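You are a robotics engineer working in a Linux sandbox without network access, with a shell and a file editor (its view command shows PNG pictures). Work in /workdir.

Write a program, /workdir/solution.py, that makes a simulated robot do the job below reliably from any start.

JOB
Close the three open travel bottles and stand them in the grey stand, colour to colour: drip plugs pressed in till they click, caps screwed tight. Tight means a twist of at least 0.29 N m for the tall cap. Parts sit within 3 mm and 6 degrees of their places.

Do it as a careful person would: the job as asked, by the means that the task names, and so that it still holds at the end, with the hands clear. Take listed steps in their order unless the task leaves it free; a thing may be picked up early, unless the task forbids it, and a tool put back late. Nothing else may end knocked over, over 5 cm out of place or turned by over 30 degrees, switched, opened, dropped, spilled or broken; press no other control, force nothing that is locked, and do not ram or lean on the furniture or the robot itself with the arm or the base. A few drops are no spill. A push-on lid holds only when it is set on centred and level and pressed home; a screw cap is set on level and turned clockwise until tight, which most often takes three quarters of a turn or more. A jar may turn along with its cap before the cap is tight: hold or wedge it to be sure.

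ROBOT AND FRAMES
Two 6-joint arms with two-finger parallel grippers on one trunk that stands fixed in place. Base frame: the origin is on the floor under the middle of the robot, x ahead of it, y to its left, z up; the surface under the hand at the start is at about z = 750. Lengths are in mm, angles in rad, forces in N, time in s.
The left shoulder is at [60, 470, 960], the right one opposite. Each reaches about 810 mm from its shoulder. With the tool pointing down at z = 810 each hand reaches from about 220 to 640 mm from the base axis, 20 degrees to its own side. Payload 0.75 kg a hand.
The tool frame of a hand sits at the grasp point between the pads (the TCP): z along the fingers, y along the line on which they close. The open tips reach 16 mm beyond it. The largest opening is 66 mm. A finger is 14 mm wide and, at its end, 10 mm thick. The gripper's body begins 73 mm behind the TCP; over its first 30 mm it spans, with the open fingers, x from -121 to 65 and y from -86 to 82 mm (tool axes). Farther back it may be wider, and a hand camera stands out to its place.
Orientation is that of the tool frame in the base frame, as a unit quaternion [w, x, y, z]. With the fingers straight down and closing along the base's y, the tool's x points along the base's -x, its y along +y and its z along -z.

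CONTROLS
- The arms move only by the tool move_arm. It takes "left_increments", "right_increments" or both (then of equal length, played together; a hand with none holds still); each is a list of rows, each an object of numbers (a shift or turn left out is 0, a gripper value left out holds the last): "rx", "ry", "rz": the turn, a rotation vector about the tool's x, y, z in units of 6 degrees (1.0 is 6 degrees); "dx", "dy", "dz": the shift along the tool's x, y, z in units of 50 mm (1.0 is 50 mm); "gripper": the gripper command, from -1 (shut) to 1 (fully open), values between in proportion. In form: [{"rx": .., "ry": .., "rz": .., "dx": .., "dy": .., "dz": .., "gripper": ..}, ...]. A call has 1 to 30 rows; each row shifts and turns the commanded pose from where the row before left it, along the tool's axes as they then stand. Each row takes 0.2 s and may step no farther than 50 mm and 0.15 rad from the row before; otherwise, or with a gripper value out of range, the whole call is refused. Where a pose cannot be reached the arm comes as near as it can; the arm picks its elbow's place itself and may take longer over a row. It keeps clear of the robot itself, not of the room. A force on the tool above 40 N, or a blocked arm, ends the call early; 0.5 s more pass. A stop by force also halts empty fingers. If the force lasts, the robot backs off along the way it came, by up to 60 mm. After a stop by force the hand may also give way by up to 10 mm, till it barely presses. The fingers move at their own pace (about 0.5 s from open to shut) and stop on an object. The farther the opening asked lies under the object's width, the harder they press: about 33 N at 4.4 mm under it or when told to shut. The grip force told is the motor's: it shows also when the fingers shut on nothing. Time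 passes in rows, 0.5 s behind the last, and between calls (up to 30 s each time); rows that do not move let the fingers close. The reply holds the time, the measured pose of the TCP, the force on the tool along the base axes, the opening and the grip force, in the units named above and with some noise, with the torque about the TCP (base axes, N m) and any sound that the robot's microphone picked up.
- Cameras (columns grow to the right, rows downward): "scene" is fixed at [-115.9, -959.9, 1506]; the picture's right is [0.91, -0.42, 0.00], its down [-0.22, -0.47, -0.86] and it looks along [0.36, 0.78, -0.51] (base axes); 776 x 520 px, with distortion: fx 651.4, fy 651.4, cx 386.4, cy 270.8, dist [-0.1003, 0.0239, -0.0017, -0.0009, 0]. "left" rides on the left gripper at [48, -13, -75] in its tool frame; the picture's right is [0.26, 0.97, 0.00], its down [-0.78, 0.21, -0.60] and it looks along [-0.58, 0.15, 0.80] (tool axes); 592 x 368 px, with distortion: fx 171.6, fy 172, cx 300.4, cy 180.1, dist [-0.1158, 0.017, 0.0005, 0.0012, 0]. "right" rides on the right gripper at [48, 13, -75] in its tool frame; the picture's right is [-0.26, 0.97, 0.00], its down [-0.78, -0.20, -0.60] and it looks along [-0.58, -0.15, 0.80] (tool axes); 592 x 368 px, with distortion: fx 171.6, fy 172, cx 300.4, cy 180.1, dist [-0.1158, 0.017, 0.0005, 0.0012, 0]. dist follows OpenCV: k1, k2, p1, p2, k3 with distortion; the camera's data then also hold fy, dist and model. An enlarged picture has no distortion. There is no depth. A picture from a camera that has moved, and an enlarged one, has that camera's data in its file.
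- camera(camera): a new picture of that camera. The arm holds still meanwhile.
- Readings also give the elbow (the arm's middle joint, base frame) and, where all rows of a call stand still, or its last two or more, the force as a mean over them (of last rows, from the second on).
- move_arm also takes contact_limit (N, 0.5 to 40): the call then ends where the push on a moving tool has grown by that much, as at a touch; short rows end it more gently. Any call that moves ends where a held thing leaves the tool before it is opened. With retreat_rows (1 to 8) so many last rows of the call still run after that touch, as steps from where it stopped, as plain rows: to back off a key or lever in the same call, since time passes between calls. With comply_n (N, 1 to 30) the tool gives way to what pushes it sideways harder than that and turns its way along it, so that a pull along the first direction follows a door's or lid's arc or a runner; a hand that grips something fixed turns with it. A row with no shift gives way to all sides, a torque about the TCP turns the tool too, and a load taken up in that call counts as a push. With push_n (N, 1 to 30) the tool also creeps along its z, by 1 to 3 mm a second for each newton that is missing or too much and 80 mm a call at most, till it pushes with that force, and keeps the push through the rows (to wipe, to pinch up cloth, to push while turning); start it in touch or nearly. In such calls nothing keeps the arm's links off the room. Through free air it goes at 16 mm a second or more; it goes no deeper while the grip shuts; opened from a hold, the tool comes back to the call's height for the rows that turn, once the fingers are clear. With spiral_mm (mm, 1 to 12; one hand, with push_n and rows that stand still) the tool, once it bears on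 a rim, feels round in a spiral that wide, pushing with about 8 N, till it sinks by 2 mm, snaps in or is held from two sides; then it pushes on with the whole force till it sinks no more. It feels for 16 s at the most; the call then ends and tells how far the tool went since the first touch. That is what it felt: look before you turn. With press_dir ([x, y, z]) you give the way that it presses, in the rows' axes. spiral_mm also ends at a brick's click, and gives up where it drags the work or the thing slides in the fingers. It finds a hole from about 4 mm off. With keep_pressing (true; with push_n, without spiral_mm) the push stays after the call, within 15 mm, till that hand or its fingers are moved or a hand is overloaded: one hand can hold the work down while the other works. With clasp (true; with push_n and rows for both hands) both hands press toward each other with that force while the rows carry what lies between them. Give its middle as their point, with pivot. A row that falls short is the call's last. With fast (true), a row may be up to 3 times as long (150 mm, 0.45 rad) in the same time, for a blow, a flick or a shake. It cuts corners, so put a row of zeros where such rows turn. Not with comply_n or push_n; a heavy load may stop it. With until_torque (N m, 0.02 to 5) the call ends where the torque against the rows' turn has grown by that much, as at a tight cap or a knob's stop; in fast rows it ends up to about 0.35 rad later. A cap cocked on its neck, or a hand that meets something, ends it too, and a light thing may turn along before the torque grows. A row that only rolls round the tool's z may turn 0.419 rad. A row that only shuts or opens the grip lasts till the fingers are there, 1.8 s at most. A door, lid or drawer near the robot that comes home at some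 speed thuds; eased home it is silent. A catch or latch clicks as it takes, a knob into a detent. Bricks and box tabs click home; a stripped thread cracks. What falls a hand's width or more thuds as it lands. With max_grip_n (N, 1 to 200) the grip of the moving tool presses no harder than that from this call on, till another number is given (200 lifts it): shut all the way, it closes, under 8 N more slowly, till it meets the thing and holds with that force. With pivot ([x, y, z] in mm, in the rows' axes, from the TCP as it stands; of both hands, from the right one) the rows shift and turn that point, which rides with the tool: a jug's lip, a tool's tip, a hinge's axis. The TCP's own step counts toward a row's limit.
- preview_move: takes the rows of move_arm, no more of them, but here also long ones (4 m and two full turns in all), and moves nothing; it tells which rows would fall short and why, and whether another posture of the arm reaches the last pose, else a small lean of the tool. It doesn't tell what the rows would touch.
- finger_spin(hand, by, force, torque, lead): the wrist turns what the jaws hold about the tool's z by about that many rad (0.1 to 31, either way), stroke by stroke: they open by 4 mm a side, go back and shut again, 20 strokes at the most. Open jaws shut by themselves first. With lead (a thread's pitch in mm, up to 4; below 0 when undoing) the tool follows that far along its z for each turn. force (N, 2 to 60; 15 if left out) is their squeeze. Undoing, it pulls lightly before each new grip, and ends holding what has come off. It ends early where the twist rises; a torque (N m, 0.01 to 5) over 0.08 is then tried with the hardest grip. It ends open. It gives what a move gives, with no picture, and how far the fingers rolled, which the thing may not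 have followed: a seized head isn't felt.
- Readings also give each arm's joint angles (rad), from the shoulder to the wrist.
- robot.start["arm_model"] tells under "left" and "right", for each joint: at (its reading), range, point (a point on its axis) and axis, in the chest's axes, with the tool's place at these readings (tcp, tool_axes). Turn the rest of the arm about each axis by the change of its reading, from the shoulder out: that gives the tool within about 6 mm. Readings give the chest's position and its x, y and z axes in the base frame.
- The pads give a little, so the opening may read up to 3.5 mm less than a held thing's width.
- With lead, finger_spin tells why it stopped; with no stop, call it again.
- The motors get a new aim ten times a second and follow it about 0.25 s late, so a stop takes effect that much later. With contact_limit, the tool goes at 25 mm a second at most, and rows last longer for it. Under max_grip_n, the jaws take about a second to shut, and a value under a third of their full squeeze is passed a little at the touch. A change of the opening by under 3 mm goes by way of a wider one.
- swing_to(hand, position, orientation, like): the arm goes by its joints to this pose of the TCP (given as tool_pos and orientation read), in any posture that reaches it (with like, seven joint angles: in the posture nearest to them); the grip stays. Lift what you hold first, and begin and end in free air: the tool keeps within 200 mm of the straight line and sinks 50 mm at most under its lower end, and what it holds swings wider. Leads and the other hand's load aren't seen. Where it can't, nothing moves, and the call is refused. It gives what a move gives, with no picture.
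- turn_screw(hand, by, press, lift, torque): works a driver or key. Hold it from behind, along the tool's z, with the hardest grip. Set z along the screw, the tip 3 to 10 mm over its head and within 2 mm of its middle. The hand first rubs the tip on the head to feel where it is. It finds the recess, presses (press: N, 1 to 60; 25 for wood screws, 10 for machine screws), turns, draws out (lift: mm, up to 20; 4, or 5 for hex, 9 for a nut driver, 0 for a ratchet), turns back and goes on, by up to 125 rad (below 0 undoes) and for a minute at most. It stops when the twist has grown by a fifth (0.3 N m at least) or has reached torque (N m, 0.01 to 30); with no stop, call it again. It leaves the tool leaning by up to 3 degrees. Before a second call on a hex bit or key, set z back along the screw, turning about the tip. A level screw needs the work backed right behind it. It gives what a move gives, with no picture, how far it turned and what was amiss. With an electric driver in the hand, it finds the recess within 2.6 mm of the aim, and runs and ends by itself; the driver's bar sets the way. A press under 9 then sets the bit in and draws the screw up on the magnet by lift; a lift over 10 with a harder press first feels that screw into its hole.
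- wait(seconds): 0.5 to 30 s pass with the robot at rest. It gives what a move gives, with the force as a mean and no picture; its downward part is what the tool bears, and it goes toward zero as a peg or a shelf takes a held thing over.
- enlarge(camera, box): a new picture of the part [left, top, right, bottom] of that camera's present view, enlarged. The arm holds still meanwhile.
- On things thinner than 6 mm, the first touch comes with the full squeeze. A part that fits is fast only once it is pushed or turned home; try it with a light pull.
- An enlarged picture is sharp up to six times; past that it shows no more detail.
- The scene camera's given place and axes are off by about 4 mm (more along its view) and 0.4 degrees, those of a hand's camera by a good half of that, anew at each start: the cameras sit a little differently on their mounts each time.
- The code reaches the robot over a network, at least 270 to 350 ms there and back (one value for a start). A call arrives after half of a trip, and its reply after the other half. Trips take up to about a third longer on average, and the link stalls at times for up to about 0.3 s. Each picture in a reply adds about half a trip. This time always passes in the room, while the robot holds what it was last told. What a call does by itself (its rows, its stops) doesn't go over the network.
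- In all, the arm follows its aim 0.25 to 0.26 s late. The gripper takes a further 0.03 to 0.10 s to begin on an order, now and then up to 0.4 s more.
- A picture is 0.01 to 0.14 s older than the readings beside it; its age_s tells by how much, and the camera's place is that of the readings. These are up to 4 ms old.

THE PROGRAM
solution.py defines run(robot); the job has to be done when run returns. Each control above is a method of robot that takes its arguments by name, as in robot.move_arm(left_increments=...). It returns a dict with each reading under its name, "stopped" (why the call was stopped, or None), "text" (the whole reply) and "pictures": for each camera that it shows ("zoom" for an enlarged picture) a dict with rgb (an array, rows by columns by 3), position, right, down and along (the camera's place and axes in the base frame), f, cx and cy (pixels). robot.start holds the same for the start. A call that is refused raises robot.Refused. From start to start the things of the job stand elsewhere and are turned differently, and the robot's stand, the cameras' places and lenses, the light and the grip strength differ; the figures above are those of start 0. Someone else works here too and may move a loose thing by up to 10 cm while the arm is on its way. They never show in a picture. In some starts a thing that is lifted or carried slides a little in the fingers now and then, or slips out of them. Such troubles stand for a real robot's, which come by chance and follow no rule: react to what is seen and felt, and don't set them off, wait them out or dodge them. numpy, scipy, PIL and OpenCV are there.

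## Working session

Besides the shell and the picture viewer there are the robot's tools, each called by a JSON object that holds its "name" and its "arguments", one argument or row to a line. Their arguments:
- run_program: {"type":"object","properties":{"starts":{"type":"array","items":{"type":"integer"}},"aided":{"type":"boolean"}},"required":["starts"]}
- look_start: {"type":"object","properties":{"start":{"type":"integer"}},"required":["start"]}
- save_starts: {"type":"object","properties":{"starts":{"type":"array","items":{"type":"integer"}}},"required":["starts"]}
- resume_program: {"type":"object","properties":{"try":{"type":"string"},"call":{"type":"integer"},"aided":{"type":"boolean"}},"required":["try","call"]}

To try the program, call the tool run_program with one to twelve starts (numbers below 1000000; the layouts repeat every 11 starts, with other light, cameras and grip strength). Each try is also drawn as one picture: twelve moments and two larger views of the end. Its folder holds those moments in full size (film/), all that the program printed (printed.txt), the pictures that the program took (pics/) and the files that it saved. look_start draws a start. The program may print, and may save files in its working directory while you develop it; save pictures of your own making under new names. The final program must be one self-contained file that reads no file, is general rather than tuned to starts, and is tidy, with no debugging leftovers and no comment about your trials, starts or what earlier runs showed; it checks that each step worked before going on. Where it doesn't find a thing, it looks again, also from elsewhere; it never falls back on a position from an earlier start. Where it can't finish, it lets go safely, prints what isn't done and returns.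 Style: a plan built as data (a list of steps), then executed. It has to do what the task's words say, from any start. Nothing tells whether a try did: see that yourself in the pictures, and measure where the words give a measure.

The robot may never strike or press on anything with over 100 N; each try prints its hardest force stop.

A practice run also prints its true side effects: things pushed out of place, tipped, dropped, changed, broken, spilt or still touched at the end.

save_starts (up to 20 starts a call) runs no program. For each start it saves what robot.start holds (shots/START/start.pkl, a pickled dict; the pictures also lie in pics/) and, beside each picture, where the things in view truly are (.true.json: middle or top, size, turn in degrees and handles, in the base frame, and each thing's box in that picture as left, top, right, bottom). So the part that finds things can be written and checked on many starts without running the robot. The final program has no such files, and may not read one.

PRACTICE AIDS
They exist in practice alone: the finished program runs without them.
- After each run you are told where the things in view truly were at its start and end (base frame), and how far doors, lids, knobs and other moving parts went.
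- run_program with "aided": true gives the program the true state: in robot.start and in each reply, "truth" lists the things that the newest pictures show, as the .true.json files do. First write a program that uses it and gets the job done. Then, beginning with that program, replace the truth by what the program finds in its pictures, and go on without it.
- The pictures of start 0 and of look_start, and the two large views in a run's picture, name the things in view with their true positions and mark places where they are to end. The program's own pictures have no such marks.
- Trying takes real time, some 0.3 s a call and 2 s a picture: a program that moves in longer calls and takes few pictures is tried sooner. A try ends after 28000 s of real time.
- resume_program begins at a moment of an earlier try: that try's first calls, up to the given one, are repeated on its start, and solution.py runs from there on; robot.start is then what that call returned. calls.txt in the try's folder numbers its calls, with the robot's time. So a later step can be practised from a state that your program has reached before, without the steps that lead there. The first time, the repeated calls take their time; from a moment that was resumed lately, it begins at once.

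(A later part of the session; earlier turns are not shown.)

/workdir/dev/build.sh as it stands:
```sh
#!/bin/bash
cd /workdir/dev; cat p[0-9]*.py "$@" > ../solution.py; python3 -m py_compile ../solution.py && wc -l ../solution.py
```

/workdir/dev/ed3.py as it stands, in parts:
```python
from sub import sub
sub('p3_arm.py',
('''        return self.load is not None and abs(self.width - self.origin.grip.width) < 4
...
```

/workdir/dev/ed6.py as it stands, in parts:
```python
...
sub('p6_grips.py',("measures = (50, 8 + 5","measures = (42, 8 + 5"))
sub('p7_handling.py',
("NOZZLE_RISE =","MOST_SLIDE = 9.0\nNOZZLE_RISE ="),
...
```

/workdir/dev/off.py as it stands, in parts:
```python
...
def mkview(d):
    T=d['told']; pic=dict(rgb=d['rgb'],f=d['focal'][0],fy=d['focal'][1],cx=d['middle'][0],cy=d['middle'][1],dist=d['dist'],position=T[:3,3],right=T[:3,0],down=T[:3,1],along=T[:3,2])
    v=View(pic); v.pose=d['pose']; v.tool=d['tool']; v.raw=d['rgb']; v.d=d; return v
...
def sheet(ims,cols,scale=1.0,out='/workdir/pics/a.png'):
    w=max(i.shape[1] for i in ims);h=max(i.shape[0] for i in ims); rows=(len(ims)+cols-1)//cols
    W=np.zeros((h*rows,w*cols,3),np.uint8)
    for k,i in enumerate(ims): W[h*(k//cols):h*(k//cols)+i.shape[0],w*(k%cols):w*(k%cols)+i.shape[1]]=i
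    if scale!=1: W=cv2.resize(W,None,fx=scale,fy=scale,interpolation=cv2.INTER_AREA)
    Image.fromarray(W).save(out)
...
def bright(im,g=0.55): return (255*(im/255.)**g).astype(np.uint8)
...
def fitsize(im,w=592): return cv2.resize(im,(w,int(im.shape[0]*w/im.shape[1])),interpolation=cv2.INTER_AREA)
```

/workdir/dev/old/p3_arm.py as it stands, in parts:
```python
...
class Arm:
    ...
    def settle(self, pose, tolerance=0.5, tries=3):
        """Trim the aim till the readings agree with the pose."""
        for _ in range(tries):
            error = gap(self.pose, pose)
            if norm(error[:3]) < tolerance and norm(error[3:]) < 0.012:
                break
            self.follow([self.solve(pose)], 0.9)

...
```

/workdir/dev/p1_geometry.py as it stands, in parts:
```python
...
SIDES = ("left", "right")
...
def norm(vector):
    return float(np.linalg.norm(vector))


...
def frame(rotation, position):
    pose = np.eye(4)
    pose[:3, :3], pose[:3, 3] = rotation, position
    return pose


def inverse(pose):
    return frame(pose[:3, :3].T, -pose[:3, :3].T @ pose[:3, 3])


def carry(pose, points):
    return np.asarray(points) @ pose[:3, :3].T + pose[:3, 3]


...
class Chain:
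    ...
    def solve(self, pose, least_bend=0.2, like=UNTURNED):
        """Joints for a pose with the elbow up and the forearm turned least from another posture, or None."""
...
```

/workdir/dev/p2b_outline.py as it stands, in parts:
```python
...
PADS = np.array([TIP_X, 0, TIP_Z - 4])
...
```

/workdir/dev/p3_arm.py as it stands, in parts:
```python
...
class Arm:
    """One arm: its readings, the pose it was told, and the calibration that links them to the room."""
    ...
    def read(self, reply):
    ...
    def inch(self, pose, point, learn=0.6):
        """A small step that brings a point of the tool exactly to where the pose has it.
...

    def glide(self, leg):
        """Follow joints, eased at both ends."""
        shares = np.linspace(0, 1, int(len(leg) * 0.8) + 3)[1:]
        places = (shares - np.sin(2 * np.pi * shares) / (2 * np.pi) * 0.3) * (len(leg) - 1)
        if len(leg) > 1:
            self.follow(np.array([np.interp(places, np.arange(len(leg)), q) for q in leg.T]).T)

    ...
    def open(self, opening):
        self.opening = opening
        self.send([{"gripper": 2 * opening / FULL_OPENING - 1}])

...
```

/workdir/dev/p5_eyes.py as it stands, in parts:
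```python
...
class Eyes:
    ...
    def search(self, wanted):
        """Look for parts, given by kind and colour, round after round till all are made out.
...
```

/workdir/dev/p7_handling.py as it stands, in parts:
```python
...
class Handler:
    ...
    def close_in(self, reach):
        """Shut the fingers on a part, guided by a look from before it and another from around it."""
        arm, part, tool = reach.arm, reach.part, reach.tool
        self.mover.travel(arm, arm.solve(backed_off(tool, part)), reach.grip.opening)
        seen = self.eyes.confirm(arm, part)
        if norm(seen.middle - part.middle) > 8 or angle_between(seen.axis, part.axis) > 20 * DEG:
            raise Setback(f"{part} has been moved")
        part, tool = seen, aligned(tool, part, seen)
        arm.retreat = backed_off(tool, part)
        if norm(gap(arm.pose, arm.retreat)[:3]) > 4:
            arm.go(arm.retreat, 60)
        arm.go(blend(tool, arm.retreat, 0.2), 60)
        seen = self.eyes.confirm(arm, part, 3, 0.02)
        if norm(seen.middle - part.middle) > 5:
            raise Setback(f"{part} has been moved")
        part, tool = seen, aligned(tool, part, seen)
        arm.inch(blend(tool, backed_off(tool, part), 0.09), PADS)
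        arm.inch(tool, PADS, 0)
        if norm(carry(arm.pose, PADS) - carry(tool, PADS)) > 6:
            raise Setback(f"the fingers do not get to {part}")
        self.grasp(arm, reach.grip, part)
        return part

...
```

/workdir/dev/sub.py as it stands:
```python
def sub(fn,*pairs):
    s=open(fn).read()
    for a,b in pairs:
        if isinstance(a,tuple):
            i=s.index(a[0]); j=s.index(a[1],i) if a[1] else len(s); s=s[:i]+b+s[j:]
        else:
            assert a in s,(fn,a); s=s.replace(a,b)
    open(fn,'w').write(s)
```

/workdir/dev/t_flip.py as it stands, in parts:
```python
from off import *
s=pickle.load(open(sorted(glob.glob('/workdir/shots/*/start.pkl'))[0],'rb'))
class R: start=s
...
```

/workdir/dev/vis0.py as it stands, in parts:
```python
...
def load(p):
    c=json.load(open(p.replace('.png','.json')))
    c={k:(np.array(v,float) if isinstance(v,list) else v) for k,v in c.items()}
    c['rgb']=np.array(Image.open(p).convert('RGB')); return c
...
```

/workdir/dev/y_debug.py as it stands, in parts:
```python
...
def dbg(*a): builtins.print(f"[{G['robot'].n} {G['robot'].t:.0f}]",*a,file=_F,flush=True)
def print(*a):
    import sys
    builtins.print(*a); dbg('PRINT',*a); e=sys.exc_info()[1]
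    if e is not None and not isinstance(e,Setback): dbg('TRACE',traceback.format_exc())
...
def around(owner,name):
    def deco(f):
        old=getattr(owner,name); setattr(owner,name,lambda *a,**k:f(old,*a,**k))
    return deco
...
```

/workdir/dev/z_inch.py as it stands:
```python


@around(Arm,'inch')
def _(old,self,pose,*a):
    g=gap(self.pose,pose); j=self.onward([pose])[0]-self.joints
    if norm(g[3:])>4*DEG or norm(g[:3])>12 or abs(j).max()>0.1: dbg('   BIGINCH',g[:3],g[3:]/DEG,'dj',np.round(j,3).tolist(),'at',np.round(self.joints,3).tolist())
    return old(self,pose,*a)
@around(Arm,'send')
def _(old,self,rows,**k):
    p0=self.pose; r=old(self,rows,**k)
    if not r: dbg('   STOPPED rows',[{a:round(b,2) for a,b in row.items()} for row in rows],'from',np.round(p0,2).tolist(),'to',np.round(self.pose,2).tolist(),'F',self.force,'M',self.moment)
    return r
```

{"name": "run_program", "arguments": {
  "starts": [220,222,224],
  "aided": true
}}

```text
start 220: the program ran to its end; ended at 1170 s after 725 calls; force stops 0; side effects: none; picture: runs/036_start220/film.png
truly, at the start (base frame, mm): blue-banded bottle middle [559.0, -31.0, 796.0], turned 63.0 degrees; pink-banded bottle middle [459.0, 182.0, 802.0], turned 126.0 degrees; green-banded bottle middle [384.0, 176.0, 802.0], turned 137.0 degrees; drip plug middle [404.0, -187.0, 768.0], turned 160.0 degrees; tall cap middle [284.0, 272.0, 766.0], turned -178.0 degrees; drip plug middle [480.0, -15.0, 767.0], turned 162.0 degrees; tall cap middle [434.0, -137.0, 772.0], turned 139.0 degrees; drip plug middle [449.0, 99.0, 767.0], turned -168.0 degrees; tall cap middle [318.0, -265.0, 764.0], turned -2.0 degrees; bottle stand middle [348.0, -11.0, 769.0], turned -90.0 degrees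; bottle board middle [383.0, -21.0, 758.0], turned -90.0 degrees; wipes box middle [413.0, 480.0, 758.0], turned -95.0 degrees; lens box middle [308.0, 485.0, 759.0], turned -86.0 degrees; washed cap middle [311.0, -485.0, 767.0], turned -90.0 degrees; bottle leaflet middle [712.0, -42.0, 883.0], turned -90.0 degrees
truly, at the end (base frame, mm): blue-banded bottle middle [350.0, 45.0, 808.0], turned -46.0 degrees; pink-banded bottle middle [351.0, -15.0, 808.0], turned 97.0 degrees; green-banded bottle middle [351.0, -75.0, 808.0], turned 122.0 degrees; tall cap middle [350.0, 45.0, 856.0], turned 133.0 degrees; tall cap middle [351.0, -15.0, 856.0], turned 96.0 degrees; tall cap middle [351.0, -75.0, 856.0], turned -48.0 degrees; bottle brush middle [378.0, -545.0, 812.0], turned -90.0 degrees; washed cap middle [311.0, -485.0, 767.0], turned -90.0 degrees; short peg middle [418.0, -500.0, 780.0], turned -90.0 degrees; lens box middle [308.0, 485.0, 759.0], turned -86.0 degrees; washed cap middle [311.0, -545.0, 767.0], turned -90.0 degrees; wipes box middle [413.0, 480.0, 758.0], turned -95.0 degrees; long peg middle [493.0, -485.0, 795.0], turned -90.0 degrees; long peg middle [493.0, -545.0, 795.0], turned -90.0 degrees; short peg middle [418.0, -590.0, 780.0], turned -90.0 degrees; peg board middle [403.0, -545.0, 764.0], turned -90.0 degrees
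All three bottles are closed and stand in their holes.

start 222: the program ran to its end; ended at 1223 s after 749 calls; force stops 0; side effects: none; picture: runs/036_start222/film.png
truly, at the start (base frame, mm): blue-banded bottle middle [423.0, 88.0, 802.0], turned 103.0 degrees; pink-banded bottle middle [513.0, 137.0, 802.0], turned -147.0 degrees; green-banded bottle middle [585.0, -69.0, 796.0], turned 155.0 degrees; drip plug middle [638.0, -265.0, 761.0], turned -88.0 degrees; tall cap middle [459.0, -116.0, 772.0], turned -99.0 degrees; drip plug middle [498.0, -182.0, 767.0], turned 104.0 degrees; tall cap middle [586.0, 31.0, 766.0], turned 61.0 degrees; drip plug middle [411.0, -359.0, 761.0], turned -115.0 degrees; tall cap middle [295.0, -86.0, 770.0], turned -10.0 degrees; bottle stand middle [398.0, -61.0, 769.0], turned -90.0 degrees; bottle board middle [433.0, -71.0, 758.0], turned -90.0 degrees; lens box middle [358.0, 435.0, 759.0], turned -86.0 degrees; washed cap middle [361.0, -535.0, 767.0], turned -90.0 degrees; wipes box middle [463.0, 430.0, 758.0], turned -95.0 degrees; short peg middle [468.0, -550.0, 780.0], turned -90.0 degrees; long peg middle [543.0, -535.0, 795.0], turned -90.0 degrees
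truly, at the end (base frame, mm): blue-banded bottle middle [400.0, -4.0, 808.0], turned 73.0 degrees; pink-banded bottle middle [401.0, -64.0, 808.0], turned -148.0 degrees; green-banded bottle middle [400.0, -124.0, 808.0], turned 137.0 degrees; tall cap middle [400.0, -4.0, 856.0], turned 6.0 degrees; tall cap middle [401.0, -64.0, 856.0], turned -46.0 degrees; tall cap middle [400.0, -124.0, 856.0], turned -34.0 degrees; bottle brush middle [428.0, -595.0, 812.0], turned -90.0 degrees; washed cap middle [361.0, -535.0, 767.0], turned -90.0 degrees; lens box middle [358.0, 435.0, 759.0], turned -86.0 degrees; washed cap middle [361.0, -595.0, 767.0], turned -90.0 degrees; short peg middle [468.0, -550.0, 780.0], turned -90.0 degrees; wipes box middle [463.0, 430.0, 758.0], turned -95.0 degrees; long peg middle [543.0, -535.0, 795.0], turned -90.0 degrees; washed cap middle [361.0, -655.0, 767.0], turned -90.0 degrees; peg board middle [453.0, -595.0, 764.0], turned -90.0 degrees; short peg middle [468.0, -640.0, 780.0], turned -90.0 degrees
All three bottles are closed and stand in their holes.

start 224: the program ran to its end; ended at 1310 s after 835 calls; force stops 0; side effects: none; picture: runs/036_start224/film.png
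truly, at the start (base frame, mm): blue-banded bottle middle [439.0, 163.0, 796.0], turned -116.0 degrees; pink-banded bottle middle [644.0, -90.0, 796.0], turned 123.0 degrees; green-banded bottle middle [596.0, 128.0, 796.0], turned -35.0 degrees; drip plug middle [526.0, -396.0, 761.0], turned -110.0 degrees; tall cap middle [362.0, 115.0, 766.0], turned -76.0 degrees; drip plug middle [625.0, 8.0, 761.0], turned 39.0 degrees; tall cap middle [325.0, -109.0, 764.0], turned -80.0 degrees; drip plug middle [559.0, -194.0, 767.0], turned 75.0 degrees; tall cap middle [326.0, 14.0, 764.0], turned 82.0 degrees; bottle brush middle [478.0, -645.0, 812.0], turned -90.0 degrees; washed cap middle [411.0, -705.0, 767.0], turned -90.0 degrees; washed cap middle [411.0, -645.0, 767.0], turned -90.0 degrees; washed cap middle [411.0, -585.0, 767.0], turned -90.0 degrees; short peg middle [518.0, -690.0, 780.0], turned -90.0 degrees; peg board middle [503.0, -645.0, 764.0], turned -90.0 degrees; short peg middle [518.0, -600.0, 780.0], turned -90.0 degrees
truly, at the end (base frame, mm): blue-banded bottle middle [451.0, -54.0, 808.0], turned -104.0 degrees; pink-banded bottle middle [451.0, -113.0, 808.0], turned 44.0 degrees; green-banded bottle middle [451.0, -173.0, 808.0], turned -78.0 degrees; tall cap middle [451.0, -54.0, 856.0], turned -153.0 degrees; tall cap middle [451.0, -113.0, 856.0], turned -38.0 degrees; tall cap middle [451.0, -173.0, 856.0], turned 71.0 degrees; lens box middle [408.0, 385.0, 759.0], turned -86.0 degrees; washed cap middle [411.0, -585.0, 767.0], turned -90.0 degrees; washed cap middle [411.0, -645.0, 767.0], turned -90.0 degrees; wipes box middle [513.0, 380.0, 758.0], turned -95.0 degrees; short peg middle [518.0, -600.0, 780.0], turned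 -90.0 degrees; washed cap middle [411.0, -705.0, 767.0], turned -90.0 degrees; long peg middle [593.0, -585.0, 795.0], turned -90.0 degrees; peg board middle [503.0, -645.0, 764.0], turned -90.0 degrees; long peg middle [593.0, -645.0, 795.0], turned -90.0 degrees
Setback while trying to set the green cap on its bottle: the right arm has no clear way
All three bottles are closed and stand in their holes.
```

```bash
cd /workdir/runs; sed -n 370,390p 035_start220/calls.txt | tr '\n' ';'; echo; sed -n 624,644p 035_start222/calls.txt | tr '\n' ';'; echo; sed -n 338,358p 035_start224/calls.txt | tr '\n' ';'; echo;  sed -n 708,736p 035_start224/calls.txt | tr '\n' ';'; echo
cd ../dev; cat > picmap.py <<'EOF'
import sys,glob,os
def picmap(run):
    calls=[l.split() for l in open(f'/workdir/runs/{run}/calls.txt')]
    shots=[int(c[0]) for c in calls if c[3] in('enlarge','camera')]
    pics=sorted((f for f in glob.glob(f'/workdir/runs/{run}/pics/*.png') if not os.path.basename(f).startswith('000')),key=lambda f:int(os.path.basename(f).split('_')[0]))
    assert len(shots)==len(pics),(len(shots),len(pics))
    return dict(zip(shots,pics))
EOF
cat > s7.py <<'EOF'
import glob,re,numpy as np,collections
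by=collections.defaultdict(list); big=[]
for f in sorted(glob.glob('/workdir/runs/0[23][0-9]_*/debug.txt')):
    L=open(f).read().split('\n')
    for i,l in enumerate(L):
        if ' shut ' in l and i>3 and ' n2 ' in L[i-1] and ' n2 ' in L[i-2] and ' fit ' in L[i-3]:
            e=np.array([float(x) for x in re.search(r' e \[(.*?)\]',L[i-1])[1].split()]); by[f.split('/')[3][:3]].append(np.linalg.norm(e))
            if np.linalg.norm(e)>3.5: big.append((f.split('/')[3],L[i-4:i+1]))
for k,v in by.items(): print(k,len(v),np.percentile(v,[50,90,99,100]).round(1))
for f,ls in big[-10:]: print(f); print('\n'.join(l[:150] for l in ls))
EOF
python3 s7.py
```

```text
370 595.8 s enlarge;371 596.4 s camera;372 596.9 s camera;373 597.4 s enlarge;374 606.1 s move_arm;375 611.6 s move_arm;376 612.9 s move_arm;377 613.2 s enlarge;378 615.5 s move_arm;379 615.9 s enlarge;380 617.5 s move_arm;381 619.0 s move_arm;382 620.3 s wait;383 621.7 s wait;384 622.9 s move_arm;385 623.9 s move_arm;386 625.9 s move_arm;387 631.5 s move_arm;388 631.9 s camera;389 632.4 s camera;390 632.8 s enlarge;
624 998.8 s camera;625 999.4 s camera;626 999.9 s camera;627 1003.8 s move_arm;628 1007.9 s move_arm;629 1010.1 s move_arm;630 1011.4 s move_arm;631 1011.8 s enlarge;632 1014.3 s move_arm;633 1014.6 s enlarge;634 1016.1 s move_arm;635 1017.4 s move_arm;636 1018.8 s wait;637 1020.1 s wait;638 1021.4 s move_arm;639 1022.4 s move_arm;640 1024.5 s move_arm;641 1030.2 s move_arm;642 1030.6 s camera;643 1031.1 s camera;644 1031.7 s camera;
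338 538.7 s enlarge;339 545.2 s move_arm;340 547.0 s swing_to;341 550.8 s move_arm;342 555.4 s move_arm;343 556.5 s swing_to;344 557.7 s move_arm;345 558.0 s enlarge;346 561.2 s move_arm;347 561.5 s enlarge;348 563.1 s move_arm;349 564.3 s move_arm;350 565.6 s wait;351 566.9 s wait;352 568.1 s move_arm;353 569.1 s move_arm;354 572.5 s move_arm;355 577.1 s move_arm;356 577.4 s camera;357 577.8 s camera;358 578.3 s enlarge;
708 1110.4 s enlarge;709 1116.0 s move_arm;710 1119.3 s move_arm;711 1121.0 s swing_to;712 1123.2 s move_arm;713 1123.5 s enlarge;714 1125.9 s move_arm;715 1126.2 s enlarge;716 1127.6 s move_arm;717 1129.0 s move_arm;718 1130.8 s move_arm;719 1135.8 s move_arm;720 1136.8 s swing_to;721 1137.1 s enlarge;722 1139.3 s move_arm;723 1139.7 s enlarge;724 1141.1 s move_arm;725 1142.3 s move_arm;726 1143.6 s wait;727 1144.8 s move_arm;728 1145.8 s move_arm;729 1148.0 s move_arm;730 1149.3 s wait;731 1150.5 s move_arm;732 1151.7 s move_arm;733 1154.1 s move_arm;734 1159.1 s move_arm;735 1161.7 s move_arm;736 1163.4 s swing_to;
020 195 [1.1 2.5 4.3 4.9]
023 196 [1.2 2.8 4.5 5. ]
024 53 [1.  2.1 3.9 4.9]
026 100 [1.3 2.7 4.3 5.4]
029 95 [1.2 2.2 4.2 5.1]
033 34 [1.3 2.7 3.6 3.8]
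034 62 [1.1 2.2 3.5 3.5]
036 46 [1.  2.5 3.8 4.3]
026_start103
[725 1226]       go r n5 z 882.4 e [-1.2 -1.4 -2.3] [-0.2 -0.  -0.2] F [0.5 0.3 2.5]
[726 1226]   fit r 0.99 d [ 0.3  0.3 -0.3] the blue cap at [460.3 -33.3 860.2] tilt 0.6 az -34 | err [-0.5  2.6  0.2] tilt 0 yaw -76
[727 1228]       go r n2 z 876.2 e [-1.9 -1.6 -4. ] [-0.5  0.5 -0. ] F [-0.1  0.   1.7]
[728 1229]       go r n2 z 872.0 e [-1.8 -2.  -4.7] [-0.4  0.5 -0.2] F [-3.6 -1.5  0.4]
[729 1230]     shut r 27.3 32.9
026_start106
[643 1064]       go l n5 z 777.1 e [ 0.7  0.9 -1.5] [ 0.2  0.1 -0.1] F [ 1.3 -1.5  1. ]
[644 1064]   fit l 1.00 d [ 0.3 -0.  -0.5] the blue plug at [334.5  18.8 757.8] tilt 117.9 az 180 | err [ 1.7 -0.1 -1.2] tilt 117 yaw -156
[645 1066]       go l n2 z 774.2 e [-0.7 -1.   0.1] [ 0.1 -0.2  0.1] F [-2.1  5.4  0.9]
[646 1068]       go l n2 z 773.1 e [ 3.2 -1.9  2.1] [-0.5 -0.5  0.2] F [-2.4  3.9  1.4]
[647 1069]     shut l 20.6 33.0
026_start106
[711 1189]       go r n5 z 796.1 e [1.4 3.  2.2] [ 0.3 -0.3  0.4] F [-6.5 -3.6  0.8]
[712 1189]   fit r 0.93 d [ 0.1 -0.1  0.1] the blue cap at [ 591.2 -215.   772.2] tilt 0.2 az -124 | err [ 1.1 -0.1  0.2] tilt 0 yaw 177
[713 1192]       go r n2 z 793.4 e [1.9 2.4 3.9] [ 0.5 -0.5  0.4] F [-4.2 -2.1  1.1]
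[714 1193]       go r n2 z 789.0 e [2.3 1.3 3.2] [ 0.3 -0.6  0.4] F [-3.2 -1.7  1.6]
[715 1194]     shut r 27.4 33.4
026_start114
[172 316]       go r n4 z 789.8 e [ 0.1 -0.2 -1. ] [-0.2  0.1  0.1] F [-4.8 -2.7  0.1]
[173 316]   fit r 0.98 d [ 0.1 -0.  -0.3] the green plug at [ 555.4 -200.9  766.8] tilt 0.4 az -151 | err [ 2.5  1.4 -0.2] tilt 0 yaw 75
[174 318]       go r n2 z 786.5 e [ 0.3  0.1 -0.7] [-0.2  0.1  0.1] F [-5.  -3.1  1.2]
[175 319]       go r n2 z 787.5 e [2.5 1.1 3. ] [ 0.2 -0.7  0.2] F [-3.1 -1.4  1.7]
[176 320]     shut r 11.9 31.7
029_start132
[718 1197]       go r n5 z 883.0 e [ 1.8 -1.2 -1.8] [-0.4  0.1 -0.1] F [0.2 0.5 1.2]
[719 1197]   fit r 0.97 d [-0.1  0.2 -0.3] the blue cap at [359.   45.7 860.3] tilt 0.5 az -41 | err [-1.   2.   0.3] tilt 0 yaw 167
[720 1199]       go r n2 z 877.2 e [ 0.7 -0.5 -3.1] [-0.2 -0.3 -0.1] F [0.6 1.6 1.6]
[721 1200]       go r n2 z 871.7 e [-0.5 -0.5 -5.1] [-0.4  0.3  0.1] F [-0.2 -0.1  1. ]
[722 1202]     shut r 27.7 32.5
029_start140
[441 745]       go r n5 z 885.4 e [ 1.3 -0.5  0.5] [ 0.3 -0.6 -0.3] F [ 0.5 -0.5  1.6]
[442 745]   fit r 0.93 d [ 0.1 -0.2  0.2] the pink cap at [397.3 -27.1 861. ] tilt 1.4 az -17 | err [-0.6 -2.   1. ] tilt 1 yaw 12
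[443 747]       go r n2 z 877.0 e [-0.9 -0.7 -4. ] [ 0.  -0.  -0.4] F [1.5 2.4 1.2]
[444 748]       go r n2 z 873.6 e [-0.3 -1.5 -3.9] [-0.3  0.   0.1] F [-1.2 -2.1  1.3]
[445 750]     shut r 27.8 32.1
029_start170
[207 336]       go l n6 z 776.6 e [-1.4  0.7 -2.2] [-0.1  0.3  0.1] F [-5.   5.3  2.2]
[208 336]   fit l 0.93 d [-0.  -0.1  0.3] the blue cap at [602.   47.3 763.1] tilt 89.5 az -2 | err [-0.9  0.1 -0.9] tilt 89 yaw 88
[209 338]       go l n2 z 774.1 e [-1.4  0.5 -0.6] [ 0.   0.5 -0.2] F [-4.8  6.5  2.5]
[210 339]       go l n2 z 767.5 e [-1.5 -0.3 -3.7] [0.1 0.4 0.2] F [-5.9  7.   2.4]
[211 341]     shut l 27.2 30.8
033_start207
[762 1240]       go l n5 z 884.1 e [ 0.5  1.  -0.2] [ 0.2 -0.1 -0.2] F [-0.5 -1.   1.9]
[763 1240]   fit l 1.00 d [-0.   0.2 -0. ] the green cap at [408.1 -16.6 860.1] tilt 0.7 az 72 | err [-2.2 -1.9  0.1] tilt 1 yaw -166
[764 1242]       go l n2 z 875.6 e [-1.1  2.1 -4.5] [ 0.8  0.6 -0. ] F [-2.6  4.5  0.6]
[765 1243]       go l n2 z 873.8 e [-0.1  2.6 -2.8] [0.8 0.2 0.4] F [-3.5  4.9  0.4]
[766 1245]     shut l 27.7 32.6
034_start86
[678 1072]       go l n5 z 882.3 e [-0.1  0.5 -1.8] [ 0.   0.2 -0. ] F [ 0.3 -0.8  1.6]
[679 1072]   fit l 1.00 d [ 0.  -0.  -0.1] the green cap at [401.6 -19.3 859.8] tilt 0.3 az 149 | err [-0.9 -1.8 -0.2] tilt 0 yaw -165
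[680 1074]       go l n2 z 877.1 e [-0.4  1.5 -2.7] [0.5 0.2 0.1] F [-1.6  2.5  1.7]
[681 1075]       go l n2 z 872.9 e [ 0.3 -0.2 -3.5] [-0.  -0.1 -0.2] F [ 1.6 -2.4  0.4]
[682 1077]     shut l 27.8 27.9
036_start222
[592 962]       go r n4 z 787.2 e [-0.4  0.4  2.3] [-0.1  0.2  0.2] F [-5.1 -2.9  1.7]
[593 962]   fit r 0.94 d [ 0.1  0.1 -0.2] the blue plug at [ 638.8 -258.6  760.9] tilt 0.4 az -140 | err [-1.4  1.9 -0.1] tilt 0 yaw -88
[594 964]       go r n2 z 782.1 e [0.6 0.5 0.7] [ 0.1 -0.1  0. ] F [ 0.1 -1.1  0.3]
[595 965]       go r n2 z 782.4 e [1.9 1.2 3.7] [ 0.4 -0.6 -0.2] F [-1.7 -0.7  2.4]
[596 967]     shut r 11.3 33.1
```

```bash
cd /workdir/dev; cat > t_pose.py <<'EOF'
from off import *
from picmap import picmap
s=pickle.load(open(sorted(glob.glob('/workdir/shots/*/start.pkl'))[0],'rb'))
class R: start=s
arms={k:Arm(R,k) for k in SIDES}
ims=[]
for run,calls in (('035_start220',(377,379)),('035_start222',(631,633)),('035_start224',(345,347)),('035_start224',(721,723))):
    M=picmap(run)
    for c in calls:
        f=M[c]; d=json.load(open(f[:-3]+'json'))
        P=frame(np.array([d['right'],d['down'],d['along']]).T,d['position']); U,_,V=np.linalg.svd(P[:3,:3]); P[:3,:3]=U@V
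        for k,arm in arms.items():
            T=P@inverse(arm.told_mount); q=arm.told.solve(T,.05)
            print(run,c,k,T[:3,3].round(1),T[:3,2].round(2),'y.z',T[2,1].round(2),None if q is None else np.round(q,3).tolist())
        im=fitsize(bright(np.array(Image.open(f).convert('RGB')),.7)); cv2.putText(im,run[-3:]+' '+str(c),(5,22),0,0.8,(255,255,0),2); ims.append(im)
sheet(ims,2,.8)
EOF
python3 t_pose.py; grep -B14 -A8 "no clear way" ../runs/036_start224/debug.txt | cut -c1-200
```

```text
035_start220 377 left [475.8 -18.2 816.5] [ 0.19  0.18 -0.97] y.z 0.13 None
035_start220 377 right [476.8 -17.2 815.3] [ 0.19  0.18 -0.97] y.z -0.0 [0.832, 0.927, 0.928, -0.021, 1.024, 0.062]
035_start220 379 left [474.9 -16.5 790. ] [ 0.18  0.19 -0.97] y.z 0.14 None
035_start220 379 right [476.  -15.5 788.8] [ 0.18  0.19 -0.97] y.z 0.01 [0.832, 0.968, 0.941, -0.009, 0.968, 0.051]
035_start222 631 left [ 465.8 -126.1  830. ] [-0.22  0.19 -0.96] y.z 0.15 None
035_start222 631 right [ 464.8 -125.1  828.8] [-0.22  0.2  -0.96] y.z 0.0 [0.599, 0.82, 1.096, 0.299, 1.308, -1.892]
035_start222 633 left [ 461.9 -121.5  799.7] [-0.22  0.2  -0.96] y.z 0.14 None
035_start222 633 right [ 460.9 -120.5  798.5] [-0.21  0.21 -0.95] y.z -0.0 [0.608, 0.86, 1.128, 0.314, 1.232, -1.902]
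035_start224 345 left [ 449.8 -115.1  909.1] [-0.03  0.01 -1.  ] y.z 0.02 None
035_start224 345 right [ 450.5 -114.4  907.5] [-0.03  0.01 -1.  ] y.z 0.03 [0.728, 0.683, 1.048, 0.029, 1.428, -0.03]
035_start224 347 left [ 450.2 -115.6  831.3] [-0.04  0.   -1.  ] y.z 0.01 None
035_start224 347 right [ 451.  -115.   829.7] [-0.04  0.   -1.  ] y.z 0.03 [0.727, 0.773, 1.152, 0.028, 1.244, -0.03]
035_start224 721 left [459.3 -65.9 921.3] [-0.19  0.31 -0.93] y.z 0.2 None
035_start224 721 right [458.6 -64.5 920.2] [-0.19  0.32 -0.93] y.z 0.02 [0.665, 0.795, 0.849, 0.377, 1.458, -1.44]
035_start224 723 left [455.8 -61.1 888. ] [-0.2   0.33 -0.92] y.z 0.21 None
035_start224 723 right [455.1 -59.7 887. ] [-0.2   0.33 -0.92] y.z 0.02 [0.671, 0.815, 0.927, 0.397, 1.364, -1.463]
[227 369]       go r n2 z 882.4 e [-0.2  0.6 -1.1] [ 0.2  0.3 -0.5] F [-0.6 -0.8  1.9]
[228 370]       go r n2 z 880.3 e [0.5 0.3 1.3] [ 0.2 -0.1 -0.3] F [-0.2  0.1  1.5]
[229 372]       go r n2 z 878.8 e [1.4 1.1 4.3] [ 0.3 -0.4 -0.2] F [-1.7 -1.5  5.5]
[229 372]    sink -> rise 1.8 F [-1.7 -1.5  5.5] off [1.6 1.2]
[229 372]   go  press
[230 373]    >> snap 
[230 373]       go r n2 z 877.0 e [ 0.3 -0.  -0.3] [ 0.1 -0.3  0.2] F [ 0.6  0.7 13.1] push 6 M -0.09 other -0.01 Fo [0.0, 0.0, -0.5]
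[230 373]    press -> rise 0.0 F [ 0.6  0.7 13.1] off 
[230 373]   go  let_go
[233 377]       go r n5 z 907.7 e [0.5 1.  1.3] [ 0.2 -0.1 -0. ] F [ 0.7  0.4 -3.2]
[234 377]   fit r 0.98 d [-3.  -1.8  1.7] the green plug at [ 451.7 -108.5  859.3] tilt 0.1 az 113 | err [-0.9  1.   1.3] tilt 0 yaw 90
[234 377] STEP set the green cap on its bottle
[237 377] PLAN toward_seat the green cap right g45f h0.0 lean 45 hd -8 c 0.4+0.4 to [ 452.9 -107.9  843. ] g45 sweep 0 []
[237 377]   go  close_in
[237 377] PRINT Setback while trying to set the green cap on its bottle: the right arm has no clear way
[241 392]      swing r ok 261 d 0.01 [ 354.4 -468.5 1031.1] 
[244 392] PLAN toward_seat the green cap right g60f h0.0 lean 30 hd -8 c 0.3+0.4 to [ 452.9 -107.9  843. ] g60 sweep 0 []
[244 392]   go  close_in
[245 402]       go r n22 z 813.8 e [-1.  -1.2  0.1] [ 0.2  0.2 -0. ] F [-1.8 -5.8  1.5]
[247 403]   fit r 1.00 d [-1.1 -0.4 -0.1] the green cap at [330.1  16.9 764.2] tilt 89.5 az 172 | err [-1.   1.   0.2] tilt 90 yaw 82
[248 405]       go r n5 z 781.7 e [0.2 0.4 0.4] [ 0.4 -0.  -0.1] F [-1.6 -3.9  2. ]
[249 405]   fit r 0.93 d [-0.1  0.   0.2] the green cap at [330.   17.  764.4] tilt 89.5 az 172 | err [-1.1  1.   0.4] tilt 90 yaw 82
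[250 407]       go r n2 z 776.7 e [-0.3  0.7 -0.2] [0.1 0.1 0.2] F [-2.5 -5.7  1.7]
```

View /workdir/pics/a.png

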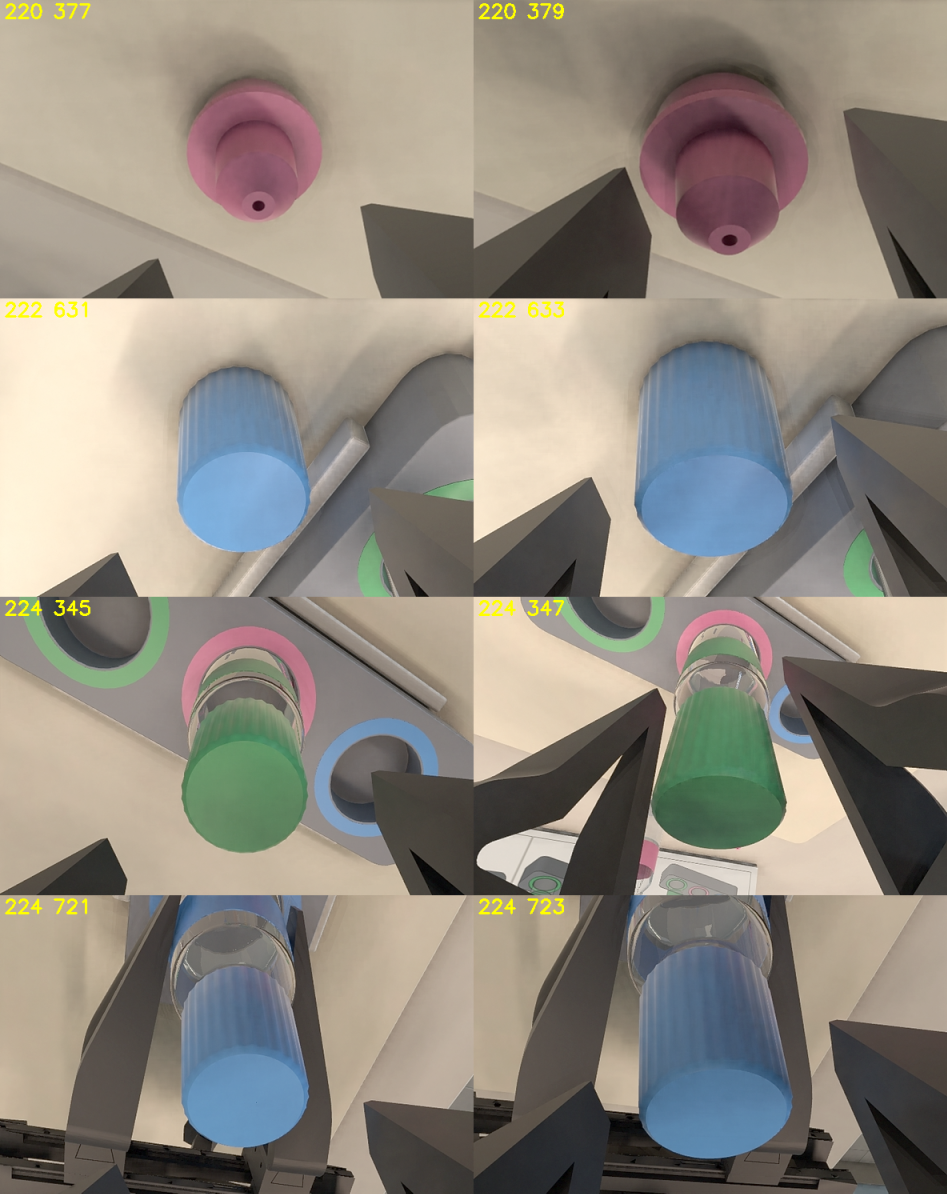

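```bash
cd /workdir/dev; python3 - <<'EOF'
from sub import sub
sub('p3_arm.py',
 ('''    def glide(self, leg):
''','''    def settle(self, pose, point):
        """Inch to a pose, and again if the joints stick or overshoot; gives how far the point is still off."""
        for learn in (0, 0.6, 0.6):
            self.inch(pose, point, learn)
            miss = norm(carry(self.pose, point) - carry(pose, point))
            if miss < 3:
                break
        return miss

    def glide(self, leg):
'''))
sub('p7_handling.py',
 ('''        arm.inch(tool, PADS, 0)
        if norm(carry(arm.pose, PADS) - carry(tool, PADS)) > 6:
''','''        if arm.settle(tool, PADS) > 6:
'''))
EOF
cat >> z_inch.py <<'EOF'
@around(Arm,'settle')
def _(old,self,*a):
    n=G['robot'].n; m=old(self,*a); dbg('   SETTLE',G['robot'].n-n,round(m,1)); return m
EOF
./build.sh y_debug.py z_inch.py
```

```text
2816 ../solution.py
```

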